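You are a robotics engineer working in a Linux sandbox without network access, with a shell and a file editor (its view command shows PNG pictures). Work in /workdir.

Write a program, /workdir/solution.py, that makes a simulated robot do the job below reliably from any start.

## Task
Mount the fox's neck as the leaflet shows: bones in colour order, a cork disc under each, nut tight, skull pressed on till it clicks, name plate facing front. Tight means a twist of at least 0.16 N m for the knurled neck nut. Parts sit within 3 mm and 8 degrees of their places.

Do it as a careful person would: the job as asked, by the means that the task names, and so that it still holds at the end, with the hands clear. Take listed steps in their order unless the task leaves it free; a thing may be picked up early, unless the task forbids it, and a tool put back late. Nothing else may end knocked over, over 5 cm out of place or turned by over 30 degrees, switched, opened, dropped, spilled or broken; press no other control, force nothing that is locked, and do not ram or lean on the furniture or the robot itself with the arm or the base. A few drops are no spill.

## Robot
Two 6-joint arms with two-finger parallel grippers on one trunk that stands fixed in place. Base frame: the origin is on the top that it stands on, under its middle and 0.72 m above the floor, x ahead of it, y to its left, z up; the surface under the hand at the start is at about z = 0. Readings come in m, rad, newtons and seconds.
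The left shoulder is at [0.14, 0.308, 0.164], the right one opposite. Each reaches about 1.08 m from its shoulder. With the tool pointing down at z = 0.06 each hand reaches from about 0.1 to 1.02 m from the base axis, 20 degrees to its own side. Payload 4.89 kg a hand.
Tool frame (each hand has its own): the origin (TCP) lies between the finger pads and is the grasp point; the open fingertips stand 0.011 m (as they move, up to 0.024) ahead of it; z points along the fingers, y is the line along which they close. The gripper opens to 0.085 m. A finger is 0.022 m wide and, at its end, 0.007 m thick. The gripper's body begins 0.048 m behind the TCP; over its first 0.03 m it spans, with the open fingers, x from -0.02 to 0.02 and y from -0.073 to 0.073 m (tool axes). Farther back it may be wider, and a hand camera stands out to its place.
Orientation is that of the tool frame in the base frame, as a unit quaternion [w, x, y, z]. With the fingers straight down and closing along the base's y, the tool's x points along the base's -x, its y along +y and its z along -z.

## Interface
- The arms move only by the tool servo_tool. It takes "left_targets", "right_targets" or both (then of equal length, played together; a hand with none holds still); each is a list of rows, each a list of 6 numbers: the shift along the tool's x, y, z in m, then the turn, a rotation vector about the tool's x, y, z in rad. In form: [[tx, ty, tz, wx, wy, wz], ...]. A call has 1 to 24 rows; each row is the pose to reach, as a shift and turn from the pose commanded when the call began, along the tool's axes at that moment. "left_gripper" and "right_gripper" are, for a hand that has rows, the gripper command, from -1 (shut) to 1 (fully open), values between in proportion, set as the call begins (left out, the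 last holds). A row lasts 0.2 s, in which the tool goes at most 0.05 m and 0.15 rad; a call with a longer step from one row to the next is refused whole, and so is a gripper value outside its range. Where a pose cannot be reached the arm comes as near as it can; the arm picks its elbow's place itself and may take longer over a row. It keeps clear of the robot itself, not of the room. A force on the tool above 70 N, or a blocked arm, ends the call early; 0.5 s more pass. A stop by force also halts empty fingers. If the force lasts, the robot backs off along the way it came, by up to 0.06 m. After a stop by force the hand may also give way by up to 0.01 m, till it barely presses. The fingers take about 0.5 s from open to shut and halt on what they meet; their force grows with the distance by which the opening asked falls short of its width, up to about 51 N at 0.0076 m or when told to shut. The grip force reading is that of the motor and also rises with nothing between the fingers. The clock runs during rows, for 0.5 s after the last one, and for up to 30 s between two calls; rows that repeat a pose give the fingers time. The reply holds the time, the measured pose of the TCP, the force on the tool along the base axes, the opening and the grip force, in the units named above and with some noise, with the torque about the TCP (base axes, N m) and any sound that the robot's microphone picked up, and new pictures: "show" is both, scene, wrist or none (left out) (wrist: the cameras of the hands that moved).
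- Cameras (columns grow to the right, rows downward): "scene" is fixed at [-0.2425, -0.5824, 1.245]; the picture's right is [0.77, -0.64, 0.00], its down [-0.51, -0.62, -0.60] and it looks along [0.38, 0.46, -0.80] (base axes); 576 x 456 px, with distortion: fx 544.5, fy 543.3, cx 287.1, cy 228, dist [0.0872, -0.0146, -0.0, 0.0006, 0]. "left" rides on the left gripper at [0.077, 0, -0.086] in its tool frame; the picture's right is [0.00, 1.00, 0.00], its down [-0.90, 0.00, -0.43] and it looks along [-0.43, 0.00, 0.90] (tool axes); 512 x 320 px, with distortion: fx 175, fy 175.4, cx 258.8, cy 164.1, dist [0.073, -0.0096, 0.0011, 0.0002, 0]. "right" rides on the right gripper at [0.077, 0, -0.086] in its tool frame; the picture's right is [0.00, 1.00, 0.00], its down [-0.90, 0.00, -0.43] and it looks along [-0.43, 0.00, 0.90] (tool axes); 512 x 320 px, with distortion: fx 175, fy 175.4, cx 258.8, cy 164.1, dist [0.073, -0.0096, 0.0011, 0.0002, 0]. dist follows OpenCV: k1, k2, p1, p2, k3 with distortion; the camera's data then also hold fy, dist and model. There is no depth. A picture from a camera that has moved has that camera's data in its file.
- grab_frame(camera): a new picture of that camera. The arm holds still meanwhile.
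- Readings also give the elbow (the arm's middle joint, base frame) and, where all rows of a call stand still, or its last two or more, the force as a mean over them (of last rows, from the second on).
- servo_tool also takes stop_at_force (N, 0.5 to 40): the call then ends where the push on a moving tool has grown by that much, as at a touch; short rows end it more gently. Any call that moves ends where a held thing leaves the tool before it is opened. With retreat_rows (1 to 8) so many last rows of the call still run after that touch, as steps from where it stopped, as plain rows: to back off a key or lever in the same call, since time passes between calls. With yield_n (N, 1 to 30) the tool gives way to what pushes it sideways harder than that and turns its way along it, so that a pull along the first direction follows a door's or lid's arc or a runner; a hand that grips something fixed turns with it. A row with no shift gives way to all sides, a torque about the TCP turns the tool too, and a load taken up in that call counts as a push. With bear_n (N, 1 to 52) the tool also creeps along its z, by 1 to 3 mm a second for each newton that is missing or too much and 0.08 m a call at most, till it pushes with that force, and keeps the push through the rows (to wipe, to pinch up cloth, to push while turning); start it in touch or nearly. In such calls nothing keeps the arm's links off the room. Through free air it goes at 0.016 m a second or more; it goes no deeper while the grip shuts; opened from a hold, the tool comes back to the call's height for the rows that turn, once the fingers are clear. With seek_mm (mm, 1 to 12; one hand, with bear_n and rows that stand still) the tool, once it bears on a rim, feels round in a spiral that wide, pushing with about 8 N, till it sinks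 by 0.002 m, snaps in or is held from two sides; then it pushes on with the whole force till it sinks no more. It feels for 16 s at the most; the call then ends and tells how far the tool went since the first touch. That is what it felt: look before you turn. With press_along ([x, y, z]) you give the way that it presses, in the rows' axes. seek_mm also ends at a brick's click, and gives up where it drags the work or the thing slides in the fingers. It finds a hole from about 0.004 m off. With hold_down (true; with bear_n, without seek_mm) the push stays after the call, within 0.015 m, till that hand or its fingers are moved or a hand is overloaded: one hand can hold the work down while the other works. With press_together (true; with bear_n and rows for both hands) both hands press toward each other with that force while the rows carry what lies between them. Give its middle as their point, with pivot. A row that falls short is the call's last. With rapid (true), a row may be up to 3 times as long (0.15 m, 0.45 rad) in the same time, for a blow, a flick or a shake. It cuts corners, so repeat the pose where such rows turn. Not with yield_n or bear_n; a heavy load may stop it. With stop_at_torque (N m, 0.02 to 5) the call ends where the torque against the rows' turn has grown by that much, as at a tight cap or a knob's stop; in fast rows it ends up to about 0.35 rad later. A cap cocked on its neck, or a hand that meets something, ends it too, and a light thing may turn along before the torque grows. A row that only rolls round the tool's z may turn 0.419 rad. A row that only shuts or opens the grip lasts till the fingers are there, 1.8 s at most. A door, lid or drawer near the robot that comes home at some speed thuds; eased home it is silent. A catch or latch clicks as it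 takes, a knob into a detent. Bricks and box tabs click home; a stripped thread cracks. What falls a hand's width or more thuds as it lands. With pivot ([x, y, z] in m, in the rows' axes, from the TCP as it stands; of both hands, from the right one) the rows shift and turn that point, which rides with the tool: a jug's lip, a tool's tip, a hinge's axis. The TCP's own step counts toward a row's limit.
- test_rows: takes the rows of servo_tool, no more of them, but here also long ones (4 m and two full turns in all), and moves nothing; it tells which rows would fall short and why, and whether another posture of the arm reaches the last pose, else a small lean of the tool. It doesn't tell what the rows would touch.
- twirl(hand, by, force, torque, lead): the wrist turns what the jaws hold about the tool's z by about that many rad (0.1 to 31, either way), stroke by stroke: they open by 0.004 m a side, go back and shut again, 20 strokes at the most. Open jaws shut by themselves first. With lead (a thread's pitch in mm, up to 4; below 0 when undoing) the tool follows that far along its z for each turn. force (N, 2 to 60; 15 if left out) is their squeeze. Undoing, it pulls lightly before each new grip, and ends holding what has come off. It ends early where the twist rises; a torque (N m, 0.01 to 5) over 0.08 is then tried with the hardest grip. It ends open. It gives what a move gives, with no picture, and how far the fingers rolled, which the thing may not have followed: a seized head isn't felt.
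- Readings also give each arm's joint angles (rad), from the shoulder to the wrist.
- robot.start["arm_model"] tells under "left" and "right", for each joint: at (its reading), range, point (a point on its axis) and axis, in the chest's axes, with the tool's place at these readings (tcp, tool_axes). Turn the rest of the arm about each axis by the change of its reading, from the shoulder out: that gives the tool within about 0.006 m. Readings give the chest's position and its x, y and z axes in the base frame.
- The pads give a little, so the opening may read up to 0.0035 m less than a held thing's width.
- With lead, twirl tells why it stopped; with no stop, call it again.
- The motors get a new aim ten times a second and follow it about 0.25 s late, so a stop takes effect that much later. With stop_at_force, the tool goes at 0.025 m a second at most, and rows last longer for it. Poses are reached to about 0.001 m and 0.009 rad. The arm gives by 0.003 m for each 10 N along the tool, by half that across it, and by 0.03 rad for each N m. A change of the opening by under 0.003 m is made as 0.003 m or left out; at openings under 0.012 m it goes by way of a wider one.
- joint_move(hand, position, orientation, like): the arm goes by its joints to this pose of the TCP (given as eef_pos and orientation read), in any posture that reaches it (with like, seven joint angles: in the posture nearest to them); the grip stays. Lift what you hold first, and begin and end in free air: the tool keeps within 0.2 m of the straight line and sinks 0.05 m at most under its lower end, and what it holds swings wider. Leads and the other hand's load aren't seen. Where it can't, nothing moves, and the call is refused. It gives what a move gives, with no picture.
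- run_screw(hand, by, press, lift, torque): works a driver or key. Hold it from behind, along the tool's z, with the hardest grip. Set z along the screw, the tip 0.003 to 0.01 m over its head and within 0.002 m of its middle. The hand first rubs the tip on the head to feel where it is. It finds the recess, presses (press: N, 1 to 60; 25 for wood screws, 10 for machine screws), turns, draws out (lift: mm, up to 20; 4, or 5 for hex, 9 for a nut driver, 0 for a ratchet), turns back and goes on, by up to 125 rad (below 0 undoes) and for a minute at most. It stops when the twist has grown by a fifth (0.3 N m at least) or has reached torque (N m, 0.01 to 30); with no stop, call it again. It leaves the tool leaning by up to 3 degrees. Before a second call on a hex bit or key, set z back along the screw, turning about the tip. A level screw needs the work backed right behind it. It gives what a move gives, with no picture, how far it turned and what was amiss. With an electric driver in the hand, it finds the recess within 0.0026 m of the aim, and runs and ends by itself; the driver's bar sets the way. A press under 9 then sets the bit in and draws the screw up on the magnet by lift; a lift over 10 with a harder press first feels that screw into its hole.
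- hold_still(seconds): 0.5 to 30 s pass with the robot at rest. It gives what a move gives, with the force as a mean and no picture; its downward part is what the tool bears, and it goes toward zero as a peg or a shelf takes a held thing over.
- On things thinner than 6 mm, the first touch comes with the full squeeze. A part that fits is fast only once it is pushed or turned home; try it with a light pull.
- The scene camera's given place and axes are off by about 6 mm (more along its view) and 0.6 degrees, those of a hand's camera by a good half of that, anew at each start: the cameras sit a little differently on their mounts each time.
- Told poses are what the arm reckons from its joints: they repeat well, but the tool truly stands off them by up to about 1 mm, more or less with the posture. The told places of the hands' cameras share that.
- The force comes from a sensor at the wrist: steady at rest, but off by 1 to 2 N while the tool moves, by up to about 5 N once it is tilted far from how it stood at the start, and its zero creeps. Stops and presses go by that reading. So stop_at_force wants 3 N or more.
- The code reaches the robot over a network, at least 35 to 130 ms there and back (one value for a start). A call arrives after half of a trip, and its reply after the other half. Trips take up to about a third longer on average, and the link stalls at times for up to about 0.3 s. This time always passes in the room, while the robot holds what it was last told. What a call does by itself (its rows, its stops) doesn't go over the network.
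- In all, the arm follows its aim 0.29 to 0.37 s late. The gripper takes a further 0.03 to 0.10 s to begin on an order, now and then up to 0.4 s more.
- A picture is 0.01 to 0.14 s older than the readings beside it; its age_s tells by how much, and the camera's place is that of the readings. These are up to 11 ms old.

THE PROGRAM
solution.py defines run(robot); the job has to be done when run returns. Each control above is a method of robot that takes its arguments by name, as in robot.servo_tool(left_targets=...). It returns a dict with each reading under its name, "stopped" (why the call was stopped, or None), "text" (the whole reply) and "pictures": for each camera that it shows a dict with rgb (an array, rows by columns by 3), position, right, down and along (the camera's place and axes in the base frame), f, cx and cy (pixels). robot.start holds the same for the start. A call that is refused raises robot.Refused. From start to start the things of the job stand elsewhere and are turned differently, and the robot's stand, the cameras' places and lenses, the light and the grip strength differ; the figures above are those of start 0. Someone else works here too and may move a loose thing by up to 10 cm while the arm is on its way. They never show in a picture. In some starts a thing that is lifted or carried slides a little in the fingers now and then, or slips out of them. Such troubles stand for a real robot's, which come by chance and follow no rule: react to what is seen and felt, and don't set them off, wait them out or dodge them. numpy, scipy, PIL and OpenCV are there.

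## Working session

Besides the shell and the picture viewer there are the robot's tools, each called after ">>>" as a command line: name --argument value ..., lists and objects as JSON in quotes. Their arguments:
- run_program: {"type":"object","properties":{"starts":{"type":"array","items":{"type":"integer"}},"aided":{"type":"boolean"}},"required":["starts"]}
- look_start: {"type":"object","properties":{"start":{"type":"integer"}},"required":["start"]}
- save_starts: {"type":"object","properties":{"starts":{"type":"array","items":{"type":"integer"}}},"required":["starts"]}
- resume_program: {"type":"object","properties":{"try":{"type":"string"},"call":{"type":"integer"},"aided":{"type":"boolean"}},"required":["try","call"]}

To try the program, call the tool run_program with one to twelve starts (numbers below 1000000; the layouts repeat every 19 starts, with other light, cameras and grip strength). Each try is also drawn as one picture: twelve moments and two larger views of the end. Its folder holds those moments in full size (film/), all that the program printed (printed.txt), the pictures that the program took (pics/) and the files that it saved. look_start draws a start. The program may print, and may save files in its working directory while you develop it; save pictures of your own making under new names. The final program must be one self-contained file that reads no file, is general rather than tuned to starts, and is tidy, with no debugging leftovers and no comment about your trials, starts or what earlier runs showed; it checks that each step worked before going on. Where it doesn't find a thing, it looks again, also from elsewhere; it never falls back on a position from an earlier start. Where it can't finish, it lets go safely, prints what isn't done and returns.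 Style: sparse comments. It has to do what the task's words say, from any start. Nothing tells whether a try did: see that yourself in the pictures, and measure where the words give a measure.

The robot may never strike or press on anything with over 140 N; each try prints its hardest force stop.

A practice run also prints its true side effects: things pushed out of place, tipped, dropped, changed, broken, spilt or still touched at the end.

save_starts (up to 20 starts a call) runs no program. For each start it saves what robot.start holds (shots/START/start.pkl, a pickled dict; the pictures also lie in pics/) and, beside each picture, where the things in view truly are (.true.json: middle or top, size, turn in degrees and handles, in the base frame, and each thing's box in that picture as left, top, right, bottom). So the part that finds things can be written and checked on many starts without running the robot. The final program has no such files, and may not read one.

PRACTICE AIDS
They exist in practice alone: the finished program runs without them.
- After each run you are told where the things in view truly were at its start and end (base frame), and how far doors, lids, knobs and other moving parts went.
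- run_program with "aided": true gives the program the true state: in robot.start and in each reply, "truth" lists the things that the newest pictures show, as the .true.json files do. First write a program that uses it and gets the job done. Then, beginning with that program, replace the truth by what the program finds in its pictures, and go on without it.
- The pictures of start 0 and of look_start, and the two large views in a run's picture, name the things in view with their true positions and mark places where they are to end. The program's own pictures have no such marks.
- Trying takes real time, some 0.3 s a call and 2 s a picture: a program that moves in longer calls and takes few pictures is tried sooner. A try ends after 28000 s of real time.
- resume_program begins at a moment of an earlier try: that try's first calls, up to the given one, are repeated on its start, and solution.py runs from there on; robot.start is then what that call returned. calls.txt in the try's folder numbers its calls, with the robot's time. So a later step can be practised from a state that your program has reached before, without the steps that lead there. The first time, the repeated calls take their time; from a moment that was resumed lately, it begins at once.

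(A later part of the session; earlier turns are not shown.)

```bash
cd /workdir && cat src/a_base.py src/a_debug.py src/b_parts.py src/c_view.py
```

```text
"""Mounts the fox's neck: collar, name plate, eight discs and bones, nut, skull."""
import copy
import itertools

import cv2
import numpy as np
from scipy.spatial.transform import Rotation

MM = 0.001
UP = np.array([0.0, 0.0, 1.0])


class Trouble(Exception):
    """A step did not work out; it may be tried again."""


class Missed(Trouble):
    """The plinth may not be where it was measured."""


def rot(v):
    return cv2.Rodrigues(np.array(v, float))[0]


def rotvec(R):
    v = np.array([R[2, 1] - R[1, 2], R[0, 2] - R[2, 0], R[1, 0] - R[0, 1]]) / 2
    if np.trace(R) < -0.9:
        return cv2.Rodrigues(np.ascontiguousarray(R))[0].ravel()
    return v / np.sinc(np.arctan2(norm(v), (np.trace(R) - 1) / 2) / np.pi)


def norm(v):
    return np.linalg.norm(v, axis=-1)


def wrap(a):
    return (a + np.pi) % (2 * np.pi) - np.pi


def pose(p=(0, 0, 0), R=np.eye(3)):
    T = np.eye(4)
    T[:3, :3], T[:3, 3] = R, p
    return T


def flat(x, y, z, yaw=0.0):
    return pose((x, y, z), rot((0, 0, yaw)))


def inv(T):
    return pose(-T[:3, :3].T @ T[:3, 3], T[:3, :3].T)


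def put(T, points):
    return np.asarray(points, float) @ T[:3, :3].T + T[:3, 3]


def moved(T, shift):
    return pose(shift) @ T


def nudged(T, d, about=np.zeros(3)):
    """T shifted by d[:3] and turned by d[3:] about a point, all in its own axes."""
    return T @ pose(about + d[:3], rot(d[3:6])) @ pose(-about)


def blend(A, B, share):
    return pose(A[:3, 3] + share * (B[:3, 3] - A[:3, 3]),
                A[:3, :3] @ rot(share * rotvec(A[:3, :3].T @ B[:3, :3])))


def gap(A, B):
    """Distance and angle between two poses."""
    return norm(A[:3, 3] - B[:3, 3]), norm(rotvec(A[:3, :3].T @ B[:3, :3]))


def covers(T, half, points):
    """Whether points lie over a rectangle."""
    return (np.abs(put(inv(T), points)[..., :2]) < half).all(-1)


def yaw_of(T):
    return np.arctan2(T[1, 0], T[0, 0])


def level_frame(T, point):
    """The level frame at a point of a posed thing."""
    return flat(*put(T, point), yaw_of(T))


def lean_of(T):
    return np.arccos(np.clip(T[2, 2], -1, 1))
import pickle, time, traceback  #dbg
np.set_printoptions(precision=1, suppress=True, linewidth=200)  #dbg
LOG = []  #dbg
def note(*a):  #dbg
    with open('log.txt', 'a') as f: print(*a, file=f)  #dbg
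def keep_view(arm, frame):  #dbg
    LOG.append(0); last = {k: v for k, v in arm.cell.reply.items() if k not in ('pictures', 'arm_model')}  #dbg
    state = dict(mount=arm.mount, colour=arm.board_colour, part=arm.part and arm.part.name, in_hand=arm.in_hand, plinth=arm.plinth)  #dbg
    s = arm.cell.scene; state['scene'] = dict(board=s.board, plinth=s.plinth, **{k: [(t.part.name, t.T, t.sure) for t in getattr(s, k)] for k in ('loose', 'stands', 'mounted', 'misses')})  #dbg
    pickle.dump(dict(pic=frame['pictures'][arm.side], hand=arm.side, last=last, truth=frame.get('truth'), **state), open('v%03d.pkl' % len(LOG), 'wb'))  #dbg
    note('   view v%03d' % len(LOG))  #dbg
def trace(arm, poses, options):  #dbg
    o = arm.cell.reply; T = arm.pose  #dbg
    extra = [l[:230] for l in o['text'].split('\n') if not l.startswith(('left', 'right', 'chest', 'time_s'))]  #dbg
    opt = {k: v for k, v in options.items() if 'targets' not in k and 'gripper' not in k}  #dbg
    note('%6.1f' % o['time_s'], arm.side[0], len(poses), 'P' if arm.part else 'T', (arm.part_pose if arm.part else T)[:3, 3] * 1e3, 'e', (T[:3, 3] - poses[-1][:3, 3]) * 1e3 if poses else '', 'F', arm.force, 'w %.1f' % (arm.reading('gripper_width') * 1e3), *opt.values(), *extra)  #dbg
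def keep_state(job, number):  #dbg
    if job.scene.plinth is None: return  #dbg
    pack = lambda things: [(t.part.name, t.T) for t in things]; s = job.scene  #dbg
    pickle.dump(dict(board=s.board, plinth=s.plinth, loose=pack(s.loose), stands=pack(s.stands), mounted=pack(s.mounted), time=job.reply['time_s'], arms=[dict(mount=a.mount, board_colour=a.board_colour, plinth=a.plinth, aim=a.aim, opening=a.opening) for a in job.arms]), open('state%02d.pkl' % number, 'wb'))  #dbg


# Shapes of the things, as unions of convex solids.

def ring(radius, z, count=24):
    a = np.arange(count) * 2 * np.pi / count
    return np.c_[radius * np.cos(a), radius * np.sin(a), np.full(count, z)]


def drum(*sections):
    return np.concatenate([ring(radius, z) for radius, z in sections])


def oblong(x, y, z, centre=(0, 0)):
    return np.array([[x, y, z], [-x, y, z], [-x, -y, z], [x, -y, z]]) + [*centre, 0]


def block(x, y, z0, z1, centre=(0, 0)):
    return np.r_[oblong(x, y, z0, centre), oblong(x, y, z1, centre)]


def egg(centre, radii, turn=0.0):
    ball = drum(*[(np.cos(a), np.sin(a)) for a in np.radians(range(-90, 91, 30))])[::2]
    return (ball * radii) @ rot((0, 0, turn)).T + centre


def tubes(path, radius):
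    return [np.r_[egg(a, radius), egg(b, radius)] for a, b in zip(path, path[1:])]


def mirrored(solids):
    return solids + [solid * [1, -1, 1] for solid in solids]


class Part:
    """A kind of thing. Its sizes are given in mm, from the lower end of its hole.

    grip is the point between the pads, low the height of the fingers' lowest point, and period
    the turn after which it looks the same (0 if it is round). Once dropped, it may rest with any
    of downs pointing down; its first few solids, the core, are then pinched across one of axes.
    """

    def __init__(self, name, solids, hue, saturation, width=0, grip=(0, 0, 0), low=1.2, period=2 * np.pi, hole=0,
                 downs=(), core=1, axes=(2,)):
        self.name, self.hue, self.saturation, self.period = name, np.radians(hue), saturation, period
        self.width, self.grip, self.low, self.hole = width * MM, np.array(grip) * MM, low * MM, hole * MM
        self.set_solids([solid * MM for solid in solids])
        self.core, self.axes = np.concatenate(self.solids[:core]), axes
        self.rests = [np.eye(4)] + [self.resting(rot((0, np.arctan2(np.hypot(x, y), -z), 0)) @ rot((0, 0, -np.arctan2(y, x))))
                                    for x, y, z in downs]

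    def set_solids(self, solids):
        self.solids, self.points = solids, np.concatenate(solids)
        self.height = self.points[:, 2].max()
        self.radius = norm(self.points[:, :2]).max()

    def resting(self, R):
        """Its pose when it is turned by R and rests on the ground, over the origin."""
        return pose(-np.r_[(R @ self.grip)[:2], (self.points @ R[2]).min()], R)

    def lying(self, rest):
        """This kind of thing in a resting pose, as a kind of its own."""
        other = copy.copy(self)
        other.set_solids([put(rest, solid) for solid in self.solids])
        other.grip = put(rest, self.grip)
        if abs(rest[2, 2]) < 0.99:
            other.period, other.hole = 2 * np.pi, 0
        return other

    def likeness(self, view):
        """How much each pixel looks like this thing, up to 1."""
        hue = np.clip(2 - np.abs(wrap(view.hue - self.hue)) / (0.12 if 0.2 < self.hue < 1 else 0.2), 0, 1)
        strong = np.clip((view.saturation / self.saturation - 0.37) / 0.28, 0, 1)
        return hue * strong * np.clip((view.rgb.max(2) / view.level - 0.2) / 0.15, 0, 1)

    def contrast(self, view):
        """An image that is high on this thing and falls off evenly across its outline."""
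        c = chroma(view.rgb) * np.exp(-1j * self.hue)
        return np.maximum(c.real - np.abs(c.imag), 0).astype(np.float32)

    def colour_fit(self, rgb):
        hue = wrap(np.angle(chroma(rgb)) - self.hue) / (0.19 if 0.2 < self.hue < 1 else 0.3)
        saturation = np.log((1.001 - rgb.min() / rgb.max()) / self.saturation) / 0.38
        return 1 / (1 + hue ** 4 + saturation ** 4)


class Pale(Part):
    """Lighter than the board where it is lit, and a little warmer."""

    def likeness(self, view):
        light = np.clip(np.log(view.rgb.min(2) / view.level + 0.01) / 0.55, -0.4, 1)
        warm = np.interp(view.saturation * np.cos(view.hue - self.hue), (-0.06, 0.08, 0.2, 0.3), (-0.6, 0.8, 0.8, -0.5))
        return np.clip(light + warm, -0.5, 1.6)

    def contrast(self, view):
        return view.rgb.min(2)

    def colour_fit(self, rgb):
        return 1 / (1 + ((1 - rgb.min() / rgb.max()) / 0.3) ** 4)


class Dark(Part):
    """Black, with a label in the given colour."""

    def label(self, view):
        glaring = (view.raw[..., 0] > 0.9) & (np.abs(view.hue - 1.1) < 0.3)
        return np.maximum(super().likeness(view), glaring)

    def likeness(self, view):
        return np.maximum(super().likeness(view), np.clip((0.6 - view.rgb.max(2) / view.level) / 0.35, 0, 1))

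    def contrast(self, view):
        return -view.rgb[..., 2] - 0.5 * view.rgb[..., 0]

    def colour_fit(self, rgb):
        return float(rgb.min() > 0.7 * rgb.max() or rgb[0] > rgb[1] > rgb[2])


class Slate(Part):
    def likeness(self, view):
        return np.clip(view.saturation * np.cos(view.hue - self.hue) / self.saturation, -0.3, 1.5)

    def contrast(self, view):
        return np.clip(cv2.GaussianBlur(self.likeness(view), (0, 0), 1), 0, 1).astype(np.float32)

    def colour_fit(self, rgb):
        return 1.0


def chroma(rgb):
    """A colour as a complex number whose angle is its hue."""
    return rgb @ (np.array([2, -1, -1]) / 6 ** 0.5 + np.array([0, 1j, -1j]) / 2 ** 0.5)


def bone(colour, hue, saturation, length, width, wing=(4.3, 9.0, 3.7), sweep=0.11):
    body = drum((9.6, 0), (10.4, 1.1), (10.4, 15.9), (9.6, 17))
    spine = egg(((length + 5.5) / 2, 0, 8.5), ((length - 26.5) / 2, 2.1, 4.6))
    side = [egg((-1.2, width / 2 - 0.3 - wing[1], 8.5), wing, sweep), egg((12.7, 8.35, 8.5), (3.5, 2.6, 6.5))]
    side += tubes([(4, 8, 8.5), (12, 8.3, 8.5), (17.3, 5.2, 8.5), (20.1, 0, 8.5)], 2.2)
    return Part(colour + ' bone', [body, spine] + mirrored(side), hue, saturation, width, (-2, 0, 8.5), hole=7.8,
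                downs=[(-0.87, 0.5, 0)], core=None, axes=(0,))


def skull_solids():
    cuts = [ring(1, 0, 16)[:, [2, 0, 1]] * (0, y, z) + (x, 0, middle) for x, y, middle, z
            in [(22, 18.5, 30, 15.5), (43, 13.5, 30.5, 13), (62, 10.8, 26, 9.5), (103, 7, 22, 5.3), (111.5, 5, 20, 3)]]
    arch = [(12.8, 21.7, 22.3), (24.3, 34.2, 23.8), (38.6, 34.4, 23.2), (54.3, 27.6, 23.1), (65.2, 12.5, 22.8)]
    jaw = [(13, 16.5, 17), (23, 14.5, 9), (68, 7, 9.5), (101, 3, 13)]
    return ([egg((10.6, 0, 28.9), (26.6, 21.6, 16.6)), np.concatenate(cuts[:3]), np.concatenate(cuts[2:]),
             drum((6, 0), (6, 14))] + mirrored(tubes(arch, 2.5) + tubes(jaw, 3.7)))


BONES = [bone('purple', -95, 0.5, 66, 38), bone('blue', -132, 0.65, 57, 42), bone('teal', -176, 0.6, 51, 44),
         bone('green', 122, 0.46, 47, 44), bone('yellow', 51, 0.66, 45, 42), bone('orange', 23, 0.69, 43, 40),
         bone('red', 1, 0.6, 52, 36), bone('pink', -32, 0.38, 36, 56, (7.1, 11.5, 3.7), 0.16)]
COLLAR = Part('collar', [drum((20, 0), (20, 8), (12, 18))], 22, 0.44, 40, (0, 0, 5), period=0, hole=10.5,
              downs=[(0, 0, 1), (1, 0, 0), (10, 0, 8)])
DISC = Part('cork disc', [drum((12, 0), (12, 4))], 32, 0.39, 24, (0, 0, 2), low=-3.5, period=0, hole=11, downs=[(1, 0, 0)])
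NUT = Part('nut', [drum((13, 5), (13, 13)), drum((6, 0), (6, 5))], 41, 0.57, 26, (0, 0, 9), low=2.4, period=0, hole=6,
           downs=[(0, 0, 1), (1, 0, 0), (5, 0, -7)])
PLATE = Dark('name plate', [block(28, 2.5, 0, 29)], 47, 0.55, 5, (12, 0, 22), low=15.6, period=np.pi,
             downs=[(0, -1, 0)], axes=(2, 1, 0))
PLATE_TOP = Dark('name plate', [block(28, 2.5, 9, 29)], 47, 0.55, period=np.pi)
LABEL = np.array([(x, 2.5, z) for x in (-25, 25) for z in (12, 27)]) * MM
HOLDER = Part('holder', [block(35.5, 10.7, -5, 8.2, (0.8, -0.3))], 31, 0.4)
SKULL = Pale('skull', skull_solids(), 45, 0.08, 42, (1, 0, 29), low=17.6, axes=(0,),
             downs=[(x, side * y, z) for x, y, z in [(1, 5, -8), (1, 5, 9), (2, 9, 1)] for side in (1, -1)])
PLINTH = Slate('plinth', [block(60, 100, -24, 0)], -138, 0.15, period=np.pi)

BOARD_HALF = np.array([0.16, 0.45])
BOARD_TOP = 0.009
PLINTH_HALF = np.array([0.06, 0.1])
PLINTH_HEIGHT = 0.024
# What a thing waits on: how high it holds the thing above the board, and its shape.
STANDS = {DISC: (0.009, [block(0.009, 0.009, -0.009, 0), block(0.004, 0.004, 0, 0.012)]),
          PLATE: (0.005, HOLDER.solids), SKULL: (0.003, [block(0.042, 0.02, -0.003, 0.012, (0.06, 0))])}
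# On the plinth, from the middle of its top; its front is toward -x.
ROD_FOOT = np.array([0.010, -0.030, 0.0])
ROD_LENGTH = 0.209
SQUARE_LENGTH = 0.1815
THREAD_PITCH = 0.001
SOCKET_DEPTH = 0.011
SLOT_FLOOR = np.array([-0.044, 0.0, -0.009])
SLOT_FRAME = oblong(0.0075, 0.0345, 0, SLOT_FLOOR[:2])
SLOT_MOUTH = oblong(0.0029, 0.02875, 0, SLOT_FLOOR[:2])


def fingertip(width):
    """How far the fingertips stand ahead of the TCP at an opening."""
    return np.sqrt(0.0575 ** 2 - (width / 2 - 0.0056) ** 2) - 0.033


def hand_solids(width):
    end, y = fingertip(width), width / 2
    return [block(0.02, 0.04, -0.08, -0.055)] + mirrored([
        block(0.0105, 0.0035, end - 0.0375, end - 0.0005, (0, y + 0.0035)),
        np.r_[oblong(0.0075, 0.006, end - 0.006, (0, y + 0.008)), oblong(0.01, 0.008, end - 0.036, (0, y + 0.01))],
        np.r_[oblong(0.016, 0.016, end - 0.042, (0, y + 0.019)), oblong(0.018, 0.025, -0.085, (0, 0.034))]])


# Pictures and the fitting of shapes to them.

class View:
    """One picture of a hand camera, with the tool's pose and opening at that moment."""

    def __init__(self, picture, tool, width):
        u, _, v = np.linalg.svd(np.array([picture['right'], picture['down'], picture['along']], float).T)
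        self.told = pose(picture['position'], u @ v)
        self.f = np.array([picture['f'], picture.get('fy', picture['f'])])
        self.c = np.array([picture['cx'], picture['cy']])
        self.dist = np.array(picture.get('dist', np.zeros(5)), float)
        self.raw = np.asarray(picture['rgb'], np.float32) / 255
        self.tool, self.width = tool, width
        self.correct(np.eye(4), np.full(3, 0.4))

    def correct(self, mount, board_colour, scene=None):
        """Applies the camera's offset on its mount, and takes the board's colour for grey."""
        self.T = self.told @ mount
        self.free = 1 - cv2.dilate(self.silhouette(self.tool, hand_solids(self.width)), np.ones((5, 5), np.uint8))
        self.level = float(np.mean(board_colour))
        self.rgb = (self.raw * self.level / board_colour).astype(np.float32)
        if scene and scene.plinth is not None:
            self.rgb /= self.local_tint(scene)
        self.warmth = self.rgb[..., 0] - self.rgb[..., 2]
        soft = cv2.GaussianBlur(self.rgb, (0, 0), 0.6)
        self.hue = np.angle(chroma(soft))
        self.saturation = 1 - (soft.min(2) + 0.01) / (soft.max(2) + 0.01)
        return self

    def local_tint(self, scene):
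        """The light's colour across the picture, from the bare parts of the board."""
        uv = np.indices(self.free.shape)[::-1, 2::4, 2::4].transpose(1, 2, 0)
        bare = (self.free[2::4, 2::4] * covers(scene.board, BOARD_HALF - 0.012, self.at_height(uv, BOARD_TOP))
                * ~covers(scene.plinth, PLINTH_HALF + 0.02, self.at_height(uv, scene.plinth[2, 3])))
        shade = np.log(cv2.resize(self.rgb, bare.shape[::-1], interpolation=cv2.INTER_AREA) + 0.01)
        shade -= shade.mean(2, keepdims=True)
        tint, blur = 0, 0.04 * self.f[0] / self.T[2, 3] / 4
        for tolerance in (0.25, 0.12):
            weight = bare / (1 + (norm(shade - tint) / tolerance) ** 4)
            tint = cv2.GaussianBlur(shade * weight[..., None], (0, 0), blur)
            tint /= cv2.GaussianBlur(weight, (0, 0), blur)[..., None] + 0.03
        return np.exp(cv2.resize(tint, self.free.shape[::-1]))

    def project(self, points):
        q = put(inv(self.T), points)
        depth = np.maximum(q[..., 2], 1e-3)
        x, y = q[..., 0] / depth, q[..., 1] / depth
        k1, k2, p1, p2, k3 = self.dist
        r2 = np.minimum(x * x + y * y, 4.0)
        g = 1 + r2 * (k1 + r2 * (k2 + r2 * k3))
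        return np.stack([x * g + 2 * p1 * x * y + p2 * (r2 + 2 * x * x),
                         y * g + p1 * (r2 + 2 * y * y) + 2 * p2 * x * y], -1) * self.f + self.c

    def shows(self, uv, margin=4):
        """Which pixels lie in the picture and are not hidden by the hand."""
        h, w = self.raw.shape[:2]
        ok = ((uv >= margin) & (uv <= np.array([w - 1, h - 1]) - margin)).all(-1)
        u, v = np.round(uv[ok]).astype(int).T
        ok[ok] = self.free[v, u] > 0
        return ok

    def at_height(self, uv, z):
        """The points at a height that pixels show."""
        ray = np.insert((uv - self.c) / self.f, 2, 1, -1)
        for _ in range(6):
            ray[..., :2] += (uv - self.project(put(self.T, ray))) / self.f / (0.85 + 0.15 * norm(ray)[..., None] ** 2)
        way = ray @ self.T[:3, :3].T
        return self.T[:3, 3] + way * (z - self.T[2, 3]) / np.minimum(way[..., 2:], -0.01)

    def silhouette(self, T, solids, corner=(0, 0), shape=None):
        mask = np.zeros(shape or self.raw.shape[:2], np.uint8)
        for solid in solids:
            uv = self.project(put(T, solid)) - corner
            cv2.fillConvexPoly(mask, np.round(uv[hull(uv)] * 16).astype(np.int32), 1, shift=4)
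        return mask


def sample(image, uv, how=cv2.INTER_LINEAR):
    uv = np.asarray(uv, np.float32)
    return cv2.remap(image.astype(np.float32, copy=False), uv[..., 0], uv[..., 1], how, borderMode=cv2.BORDER_CONSTANT)


def hull(uv):
    return cv2.convexHull(np.asarray(uv, np.float32), returnPoints=False).ravel()


def within(polygon, uv, margin=0.0):
    """Which points lie in a convex polygon (in the order that hull gives), grown by margin."""
    d = np.roll(polygon, -1, 0) - polygon
    n = np.c_[d[:, 1], -d[:, 0]] / np.maximum(norm(d), 1e-9)[:, None]
    return (uv @ n.T - (polygon * n).sum(1) < margin).all(1)


def outline(view, T, solids):
    """Points along the outline of a union of convex solids, and its direction at each."""
    pixels = [view.project(put(T, solid)) for solid in solids]
    orders = [hull(uv) for uv in pixels]
    points, ways = [], []
    for i, (solid, uv, order) in enumerate(zip(solids, pixels, orders)):
        lengths = norm(uv[np.roll(order, -1)] - uv[order])
        ends = np.r_[0, np.cumsum(lengths)]
        s = np.arange(0.75, min(ends[-1], 3000), 1.5)
        k = np.searchsorted(ends, s, 'right') - 1
        way = (solid[np.roll(order, -1)] - solid[order])[k]
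        point = solid[order][k] + way * ((s - ends[k]) / lengths[k])[:, None]
        at = view.project(put(T, point))
        keep = view.shows(at)
        for j in set(range(len(solids))) - {i}:
            keep &= ~within(pixels[j][orders[j]], at, 1.0)
        points.append(point[keep])
        ways.append(way[keep])
    return np.concatenate(points), np.concatenate(ways)


def edge_set(view, image, lines, placed, x, weight=1.0):
    """Input for fit: lines on a thing whose pose under the parameters x is placed(x)."""
    points, ways = lines
    uv = view.project(put(placed(x), points))
    d = view.project(put(placed(x), points + 0.01 * ways)) - uv
    normal = np.c_[d[:, 1], -d[:, 0]] / np.maximum(norm(d), 1e-9)[:, None]
    return image, uv, normal, weight, lambda y: view.project(put(placed(y), points))


def seek_edges(image, uv, normal, reach):
    """Along each normal, the offset at which the image falls most steeply, and by how much."""
    s = np.arange(-reach - 1.5, reach + 1.6, 0.5)
    profile = sample(image, uv[:, None] + normal[:, None] * s[:, None], cv2.INTER_CUBIC)
    fall, s = profile[:, :-3] - profile[:, 3:], s[:-3] + 0.75
    k = 1 + np.argmax((fall * np.exp(-0.5 * (s / reach) ** 2))[:, 1:-1], 1)
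    a, b, c = (fall[np.arange(len(k)), k + i] for i in (-1, 0, 1))
    offset = s[k] + 0.5 * np.clip(0.5 * (c - a) / np.maximum(2 * b - a - c, 1e-6), -1, 1)
    return offset, np.maximum(b, 0)


def fit(edges, spread, reaches, start=None):
    """Robust fit of parameters to image edges.

    edges(x) lists the edge sets; spread is each parameter's prior deviation from zero.
    Returns the parameters and the share of the points that lie on an edge.
    """
    spread = np.array(spread, float)
    x = np.zeros(len(spread)) if start is None else np.array(start, float)
    free = np.flatnonzero(spread)
    share = 0.0
    for reach in reaches:
        J, r, w, clear = [], [], [], []
        for image, uv, normal, weight, project in edges(x):
            if len(uv) < 3:
                continue
            offset, strength = seek_edges(image, uv, normal, reach)
            steps = [project(x + 1e-3 * spread * (np.arange(len(x)) == i)) - uv for i in free]
            J.append(np.array([(step * normal).sum(1) / 1e-3 for step in steps]).T)
            r.append(offset)
            w.append(np.full(len(uv), weight))
            clear.append(np.minimum(strength / max(np.percentile(strength, 70), 0.02), 1) ** 2)
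        if not r:
            return x, 0.0
        J, r, w, clear = map(np.concatenate, (J, r, w, clear))
        d = np.zeros(len(free))
        for scale in (reach, reach / 2, reach / 3, reach / 4):
            k = w * clear / (1 + ((r - J @ d) / max(scale, 0.4)) ** 2) ** 2
            d = np.linalg.solve((J.T * k) @ J + np.eye(len(free)), (J.T * k) @ r - x[free] / spread[free])
        x[free] += d * spread[free]
        share = np.average((np.abs(r - J @ d) < 0.8) & (clear > 0.1 * clear.max()), weights=w)
    return x, share
```

```bash
cd /workdir && cat src/d_sight.py src/e_linkage.py
```

```text
# Finding things.

SEARCH_STEP = 0.002
MOUNT_SPREAD = [0.004, 0.004, 0.005, 0.006, 0.006, 0.006]


def grid(frame, half, z, step=SEARCH_STEP):
    x, y = (np.arange(-h, h + step / 2, step) for h in half)
    return put(frame, np.stack(np.meshgrid(x, y, [z - frame[2, 3]], indexing='ij'), -1)[:, :, 0])


def find_board(views):
    """The board's pose, from its wooden rim."""
    step, size = 0.004, np.array([0.55, 0.75])
    points = grid(flat(0.4, 0, 0), size, BOARD_TOP, step)
    ridge = np.zeros(points.shape[:2], np.float32)
    for view in views:
        warm = sample(view.warmth * view.free, view.project(points))
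        ridge = np.maximum(ridge, np.clip(cv2.morphologyEx(warm, cv2.MORPH_TOPHAT, np.ones((7, 7))) / 0.1, 0, 1))
    ridge = cv2.GaussianBlur(ridge, (0, 0), 1)
    best = (0, None)
    for yaw in np.radians(np.arange(-30, 30.1, 1)):
        corners = put(flat(0, 0, 0, yaw), oblong(*(BOARD_HALF - 0.005), 0))[:, 1::-1] / step
        half = np.ceil(corners.max(0)).astype(int) + 1
        rim = np.zeros(2 * half[::-1] + 1, np.float32)
        cv2.polylines(rim, [np.round(corners + half).astype(np.int32)], True, 1.0)
        _, score, _, (j, i) = cv2.minMaxLoc(cv2.matchTemplate(ridge, rim / rim.sum(), cv2.TM_CCORR))
        if score > best[0]:
            best = score, flat(*points[i + half[1], j + half[0]], yaw)
    return best[1] if best[0] > 0.35 else None


def board_colour(views, board):
    points = grid(board, BOARD_HALF - 0.02, BOARD_TOP, 0.005)
    pixels = np.concatenate([sample(v.raw, v.project(points))[v.shows(v.project(points))] for v in views])
    grey = pixels.mean(1) + 1e-3
    return np.median(pixels / grey[:, None], 0) * np.median(grey)


def colour_at(views, points):
    pixels = [sample(v.rgb, v.project(points)[None])[0][v.shows(v.project(points))] for v in views]
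    return np.median(np.concatenate([np.ones((1, 3)), *pixels]), 0) + 1e-4


def stencil(view, part, T, corner, shape):
    """Masks of a part's surface and of a band around it, in a window of the picture."""
    inside = view.silhouette(T, part.solids, corner, shape)
    band = cv2.dilate(inside, np.ones((7, 7), np.uint8)) - inside
    if part.hole:
        inside &= 1 - view.silhouette(T, [ring(0.6 * part.hole, part.height * (T[2, 2] > 0), 8)], corner, shape)
    return inside, band


def in_sight(view, part, T):
    return view.shows(view.project(put(T, part.points[::3]))).mean()


def match(view, part, T):
    """How well a part at a pose explains the picture, up to about 1."""
    inside, band = (mask & view.free > 0 for mask in stencil(view, part, T, (0, 0), None))
    if not inside.any() or not band.any():
        return 0.0
    likeness = part.likeness(view)
    return part.colour_fit(np.median(view.rgb[inside], 0) + 1e-4) * (likeness[inside].mean() - likeness[band].mean())


def refine(views, part, T, spread, reaches=(3, 2, 1.5, 1.5)):
    """The pose near T at which a part's outline fits best, and how sure that sighting is."""
    images, frame = [part.contrast(view) for view in views], level_frame(T, part.grip)

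    def placed(x):
        return nudged(frame, x) @ inv(frame) @ T

    def edges(x):
        return [edge_set(v, image, outline(v, placed(x), part.solids), placed, x) for v, image in zip(views, images)]

    x, share = fit(edges, spread, reaches)
    return placed(x), np.sqrt(share * np.clip(np.mean([match(view, part, placed(x)) for view in views] or 0), 0, 1))


def slide(views, part, T, reaches=(3, 2, 1.5, 1.5)):
    """Like refine, for a part that keeps its height and lean."""
    return refine(views, part, T, [0.003, 0.003, 0, 0, 0, 0.12 if part.period or abs(T[2, 2]) < 0.99 else 0], reaches)


def best_turn(view, part, likeness, centre):
    """The flat pose near a point at which a part's silhouette covers most of its colour."""
    middle = UP * part.points[:, 2].mean()
    uv = view.project(centre + middle)
    sweep = view.project(centre + drum((part.radius, part.points[:, 2].min()), (part.radius, part.height)))
    size = int(np.abs(sweep - uv).max()) + 4
    slack = size * (3 if part.period == 0 else 5) // 10
    if size > 200:
        return 0, None
    window = cv2.getRectSubPix(np.pad(likeness, 1).astype(np.float32), (2 * (size + slack) + 1,) * 2, tuple(uv + 1))
    best = (-1, None)
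    for yaw in np.arange(0, part.period or 0.1, np.pi / 15):
        inside, band = stencil(view, part, flat(*centre, yaw), uv - size, (2 * size + 1,) * 2)
        kernel = (inside / max(inside.sum(), 1) - band / max(band.sum(), 1)).astype(np.float32)
        _, score, _, spot = cv2.minMaxLoc(cv2.matchTemplate(window, kernel, cv2.TM_CCORR))
        if score > best[0]:
            best = score, flat(*(view.at_height(uv + spot - slack, (centre + middle)[2]) - middle), yaw)
    return best


def search(view, part, places, allowed, count):
    """Flat poses on a grid of places at which the part is seen, with their scores."""
    likeness = part.likeness(view) * view.free
    core = max(np.ptp(part.solids[0], axis=0)[:2].min() / SEARCH_STEP, 8)
    plan = sample(likeness, view.project(places + UP * part.points[:, 2].mean()))
    heat = (cv2.GaussianBlur(plan, (0, 0), core / 3.5) - 0.7 * cv2.GaussianBlur(plan, (0, 0), core)) * allowed
    found = []
    for _ in range(count):
        _, top, _, (j, i) = cv2.minMaxLoc(heat)
        if top < 0.15:
            break
        cv2.circle(heat, (j, i), int(1.3 * core), 0, -1)
        score, T = best_turn(view, part, likeness, places[i, j])
        if score > 0.2 and norm(T[:3, 3] - places[i, j]) > 0.006:
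            score, T = best_turn(view, part, likeness, T[:3, 3])
        if score < 0.2 or any(gap(T, other)[0] < 0.005 for _, other in found):
            continue
        T, score = slide([view], part, T)
        found.append((score * min(1, 1.5 * in_sight(view, part, T)), T))
    return found


def best_first(found):
    return sorted(found, key=lambda f: -f[0])


def locate(views, part, places, count, allowed=True):
    """Like search, best first, and each sighting is weighed by all the views that ought to show it."""
    sightings = [search(view, part, places, allowed, count) for view in views]
    weighed = []
    for score, T in itertools.chain(*sightings):
        votes = [max([0] + [s for s, U in seen if gap(T, U)[0] < 0.012])
                 for view, seen in zip(views, sightings) if in_sight(view, part, T) > 0.9]
        weighed.append((0.6 * score + 0.4 * np.mean(votes or [0]), T))
    found = []
    for score, T in best_first(weighed):
        if all(gap(T, U)[0] > 0.018 for _, U in found):
            found.append((score, T))
    return found


def slot_in_front(views, plinth):
    """The plinth's pose, turned so that the brass frame of its slot is at the front."""
    def brass(T):
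        return sum(view.warmth[view.silhouette(T, [SLOT_FRAME]) > 0].sum() for view in views)

    return max(plinth, plinth @ flat(0, 0, 0, np.pi), key=brass)


def label_seen(views, T):
    """How clearly the name plate at a pose shows its label: from -1 to 1, and 0 if it faces away."""
    total, area = 0.0, 30.0
    for view in views:
        if put(inv(T), view.T[:3, 3])[1] > 0.02:
            mask = view.silhouette(T, [LABEL]) & view.free > 0
            total, area = total + (2 * PLATE.label(view)[mask] - 1).sum(), area + mask.sum()
    return total / area


def plate_way_round(views, T, likely):
    """Of the poses that give the plate the same outline, the one that fits its label and a likely pose."""
    middle = UP * PLATE.height / 2
    twins = [T @ pose(middle, np.diag(signs)) @ pose(-middle) for signs in ((1, 1, 1), (-1, -1, 1), (1, -1, -1), (-1, 1, -1))]
    return max(twins, key=lambda U: label_seen(views, U) - 0.12 * gap(U, likely)[1])


def finger_lines():
    """The sharp edges of the fully open pads, in the tool's frame."""
    points, ways = [], []
    for side in (1, -1):
        for a, b, count in [((8, 42.6, 10.7), (-8, 42.6, 10.7), 12), ((-10.2, 42.6, 5), (-10.2, 42.6, -24), 30),
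                            ((-10.2, 43.6, -26.3), (-10.2, 46.1, -26.3), 4)]:
            a, b = np.array([a, b]) * [MM, side * MM, MM]
            points.append(np.linspace(a, b, count))
            ways.append(np.tile((a - b) * side, (count, 1)))
    return np.concatenate(points), np.concatenate(ways)


def through(view, mount, T):
    """The pose at which T would appear if the camera sat on its mount with another offset."""
    return view.T @ inv(view.told @ nudged(np.eye(4), mount)) @ T


def rough_mount(views):
    """The camera's shift on its mount, from where the open fingers appear."""
    def fall(shift):
        _, uv, normal, _, _ = edge_set(views[0], None, finger_lines(),
                                       lambda x: through(views[0], x, views[0].tool), shift)
        both = np.array([uv - 1.5 * normal, uv + 1.5 * normal])
        return sum(np.clip(np.diff(sample(grey, both), axis=0), -0.1, 0.15).sum() for grey in greys)

    greys = [view.rgb.mean(2) for view in views]
    across, along = np.arange(-6, 6.1, 1.5) * MM, np.arange(-10, 10.1, 2.5) * MM
    shift = max((np.r_[shift, 0, 0, 0] for shift in itertools.product(across, across, along)), key=fall)
    return fit(lambda x: [finger_edges(view, x) for view in views], MOUNT_SPREAD, (3, 3, 2, 2, 1.5, 1.5), shift)[0]


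def slot_edges(view, placed, x):
    return [edge_set(view, image, outline(view, placed(x), [solid]), placed, x)
            for image, solid in ((view.warmth, SLOT_FRAME), (-view.warmth, SLOT_MOUTH))]


def rod_edges(view, placed, x, lowest):
    points, ways = outline(view, placed(x), [block(0.0035, 0.0035, 0.12, SQUARE_LENGTH, ROD_FOOT[:2])])
    sides = (np.abs(ways[:, 2]) > 0.01) & (points[:, 2] > lowest)
    return edge_set(view, -view.rgb.mean(2), (points[sides], ways[sides]), placed, x, 0.5)


def finger_edges(view, x):
    return edge_set(view, -view.rgb.mean(2), finger_lines(), lambda y: through(view, y[:6], view.tool), x, 0.5)


def calibrate(far_views, close_views, mount, plinth, stack_height):
    """Fits the camera's offset to the fingers, and with it the plinth to its outline, then its slot, then its rod."""
    def edges(x, stage):
        for view in far_views + close_views:
            def placed(y, view=view):
                return through(view, y[:6], nudged(plinth, y[6:]))

            yield finger_edges(view, x)
            yield edge_set(view, PLINTH.contrast(view), outline(view, placed(x), PLINTH.solids), placed, x,
                           0.05 if stage else 0.2)
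            if stage > 0:
                yield from slot_edges(view, placed, x)
            if stage > 1 and view in close_views:
                yield rod_edges(view, placed, x, stack_height)

    x, spread = np.r_[mount, np.zeros(6)], MOUNT_SPREAD + [0.008, 0.008, 0.0005, 0, 0, 0.05]
    for stage, reaches in enumerate([(8, 6, 4, 3, 2), (3, 2, 2), (4, 3, 2, 1.5, 1.5)]):
        x, share = fit(lambda y: edges(y, stage), spread, reaches, x)
    return x[:6], nudged(plinth, x[6:]), share


def sight_slot(views, plinth):
    """The plinth's pose as these views show it at the slot."""
    def placed(x):
        return nudged(plinth, x, SLOT_FLOOR)

    x, share = fit(lambda x: [edges for view in views for edges in slot_edges(view, placed, x)],
                   [0.002, 0.002, 0, 0, 0, 0.01], (3, 2, 1.5, 1.5))
    return placed(x), share


# The arms' kinematics and the room they need.

def hand_axes(yaw, tilt):
    """Fingers down, leaning by tilt with the wrist toward yaw; the camera is then on top."""
    return rot((0, 0, yaw)) @ rot((0, tilt, 0)) @ np.diag([-1.0, 1.0, -1.0])


def angle(axis, u, v):
    return np.arctan2(axis @ np.cross(u, v), u @ v - (axis @ u) * (axis @ v))


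def beads(a, b, radius, count):
    return np.c_[np.linspace(a, b, count), np.full(count, radius)]


def hand_balls(width):
    """Balls (x, y, z, radius) that cover the gripper and its camera, in the tool's frame."""
    end, y = fingertip(width), width / 2
    half = [beads((x, y + 0.0035, end - 0.0035), (x, y + 0.0035, end - 0.03), 0.0035, 4) for x in (-0.0075, 0, 0.0075)]
    half += [beads((0, y + 0.009, end - 0.014), (0, y + 0.012, end - 0.032), 0.008, 3),
             beads((0, y + 0.018, end - 0.055), (0, 0.04, -0.075), 0.018, 3),
             beads((0, 0.016, -0.068), (-0.036, 0.014, -0.11), 0.02, 3),
             beads((0.085, 0.01, -0.092), (0.085, 0.01, -0.106), 0.011, 2),
             beads((0.064, 0.008, -0.1), (0.04, 0.008, -0.12), 0.018, 2)]
    half = np.concatenate(half)
    return np.r_[half, half * [1, -1, 1, 1], beads((0, 0, -0.1), (0, 0, -0.19), 0.04, 4)]


HAND_BALLS = len(hand_balls(0.04))


def part_balls(part):
    bounds = [(solid.min(0), solid.max(0)) for solid in part.solids]
    return np.array([[*(low + high) / 2, (high - low).max() / 2] for low, high in bounds])


def carried(T, balls):
    return np.c_[put(T, balls[:, :3]), balls[:, 3]]


def between(balls, others):
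    return (norm(balls[:, None, :3] - others[:, :3]) - balls[:, None, 3] - others[:, 3]).min()


class Boxes:
    """Obstacles, as the bounding boxes of posed solids."""

    def __init__(self, shapes):
        frames, halves = [], []
        for T, solids in shapes:
            for solid in solids:
                frames.append(inv(T @ pose((solid.min(0) + solid.max(0)) / 2)))
                halves.append(np.ptp(solid, axis=0) / 2)
        self.frames, self.halves = np.array(frames), np.array(halves)

    def distance(self, balls):
        local = (self.frames[:, :3, :3] @ balls[:, :3].T + self.frames[:, :3, 3:]).transpose(0, 2, 1)
        return (norm(np.maximum(np.abs(local) - self.halves[:, None], 0)) - balls[:, 3]).min()

    def reach(self, point):
        return self.distance(np.array([[*point, 0]]))


class Linkage:
    """A six-joint arm whose second to fourth axes are parallel; it keeps the posture it starts in."""

    def __init__(self, model, chest):
        self.real = norm(np.array(model['axis'])) > 0.5
        self.zero = np.array(model['at'])[self.real]
        self.low, self.high = np.array(model['range'])[self.real].T
        axes = np.array(model['axis'])[self.real] @ chest[:3, :3].T
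        self.axes = axes / norm(axes)[:, None]
        self.points = p = put(chest, np.array(model['point'])[self.real])
        self.tool = chest @ pose(model['tcp'], rot(rotvec(np.array(model['tool_axes']).T)))
        self.wrist = p[5] + self.axes[5] * ((p[4] - p[5]) @ self.axes[5])
        upper_end = p[2] + self.axes[1] * ((p[1] - p[2]) @ self.axes[1])
        self.links = [beads(p[0] - 0.12 * UP, p[0], 0.07, 3), beads(p[1], upper_end, 0.06, 8),
                      np.r_[beads(p[2], p[3], 0.045, 9), [[*p[2], 0.07]]],
                      beads(p[3], p[4], 0.056, 3), beads(p[4], self.wrist, 0.056, 3)[1:]]

    def frames(self, q):
        T, frames = np.eye(4), []
        for axis, point, turn in zip(self.axes, self.points, q - self.zero):
            R = rot(axis * turn)
            T = T @ pose(point - R @ point, R)
            frames.append(T)
        return frames

    def forward(self, q):
        return self.frames(q)[-1] @ self.tool

    def jacobian(self, q, point):
        frames = self.frames(q)
        axes = np.array([T[:3, :3] @ axis for T, axis in zip(frames, self.axes)])
        points = np.array([put(T, p) for T, p in zip(frames, self.points)])
        return np.r_[np.cross(axes, point - points).T, axes.T]

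    def inverse(self, T):
        """The joint angles for a tool pose, or None where it is out of reach."""
        a, p, n = self.axes, self.points, self.axes[1]
        D = T @ inv(self.tool)
        out, offset = put(D, self.wrist) - p[0], (self.wrist - p[0]) @ n
        ahead = np.cross(n, a[0]) * np.sign(np.cross(n, a[0]) @ (self.wrist - p[0]))
        span = out @ out - (out @ a[0]) ** 2 - offset ** 2
        if span < 0.1 ** 2:
            return None
        base = angle(a[0], offset * n + np.sqrt(span) * ahead, out)
        D = pose(p[0], rot(-base * a[0])) @ pose(-p[0]) @ D
        last = D[:3, :3] @ a[5]
        fifth = np.cross(n, last) * np.sign(np.cross(n, a[5]) @ a[4])
        if norm(fifth) < 0.3:
            return None
        fifth /= norm(fifth)
        pitch = angle(n, a[4], fifth)
        goal = put(D, self.wrist) + rot(n * pitch) @ (p[3] - self.wrist)
        upper, fore, whole = (v - n * (v @ n) for v in (p[2] - p[1], p[3] - p[2], goal - p[1]))
        bend = (whole @ whole - upper @ upper - fore @ fore) / (2 * norm(upper) * norm(fore))
        if abs(bend) > 0.97:
            return None
        elbow = np.arccos(bend) * np.sign(angle(n, upper, fore)) - angle(n, upper, fore)
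        shoulder = angle(n, upper + rot(n * elbow) @ fore, whole)
        q = self.zero + [base, shoulder, elbow * np.sign(a[2] @ n), (pitch - shoulder - elbow) * np.sign(a[3] @ n),
                         angle(fifth, rot(n * pitch) @ a[5], last), angle(last, fifth, D[:3, :3] @ a[4])]
        middle = (self.low + self.high) / 2
        q = middle + wrap(q - middle)
        return q if (q > self.low + 0.04).all() and (q < self.high - 0.04).all() else None

    def keeps_posture(self, q):
        again = self.inverse(self.forward(q))
        return again is not None and np.abs(again - q).max() < 0.05

    def balls(self, q, hand):
        frames = self.frames(q)
        return [carried(T, link) for T, link in zip(frames, self.links)] + [carried(frames[5] @ self.tool, hand)]

    def room(self, q, hand, boxes, other_arm):
        """The least distance from the moving parts of the arm to anything else."""
        links = self.balls(q, hand)
        moving, wrist = np.concatenate(links[1:]), np.concatenate(links[3:5])
        lowest = moving[:, 2] - moving[:, 3]
        bulky = (moving[:, 3] > 0.01) & (np.arange(len(moving)) < len(moving) - len(hand) + HAND_BALLS)
        return min(boxes.distance(moving), boxes.distance(links[2]) - 0.03, boxes.distance(wrist) - 0.018,
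                   lowest[bulky].min() - BOARD_TOP, lowest.min() + 0.008, between(moving, other_arm) - 0.02,
                   between(links[5], links[2]), between(np.concatenate(links[3:]), np.concatenate(links[:2])) - 0.027)


def sweep(a, b):
    return np.linspace(a, b, int(np.abs(b - a).max() / 0.03) + 2)


def detour(first, last, free):
    """The corners of a free way between two sets of joint angles, from a tree grown at each end; or None."""
    def grow(tree, goal):
        branch = min(tree, key=lambda corners: norm(corners[-1] - goal))
        tree.append(branch + list(itertools.takewhile(free, sweep(branch[-1], goal)[1:]))[-1:])
        return tree[-1]

    chance, trees = np.random.default_rng(0), ([[first]], [[last]])
    for side in (0, 1) * 120:
        here = grow(trees[side], trees[side][chance.integers(len(trees[side]))][-1] + chance.normal(0, 0.3, 6))
        there = grow(trees[1 - side], here[-1])
        if np.allclose(here[-1], there[-1]):
            ahead, corners = (there + here[::-1] if side else here + there[::-1])[1:], [first]
            while ahead:
                k = next(k for k in reversed(range(len(ahead))) if not k or all(map(free, sweep(corners[-1], ahead[k]))))
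                corners, ahead = corners + [ahead[k]], ahead[k + 1:]
            return corners
    return None
```

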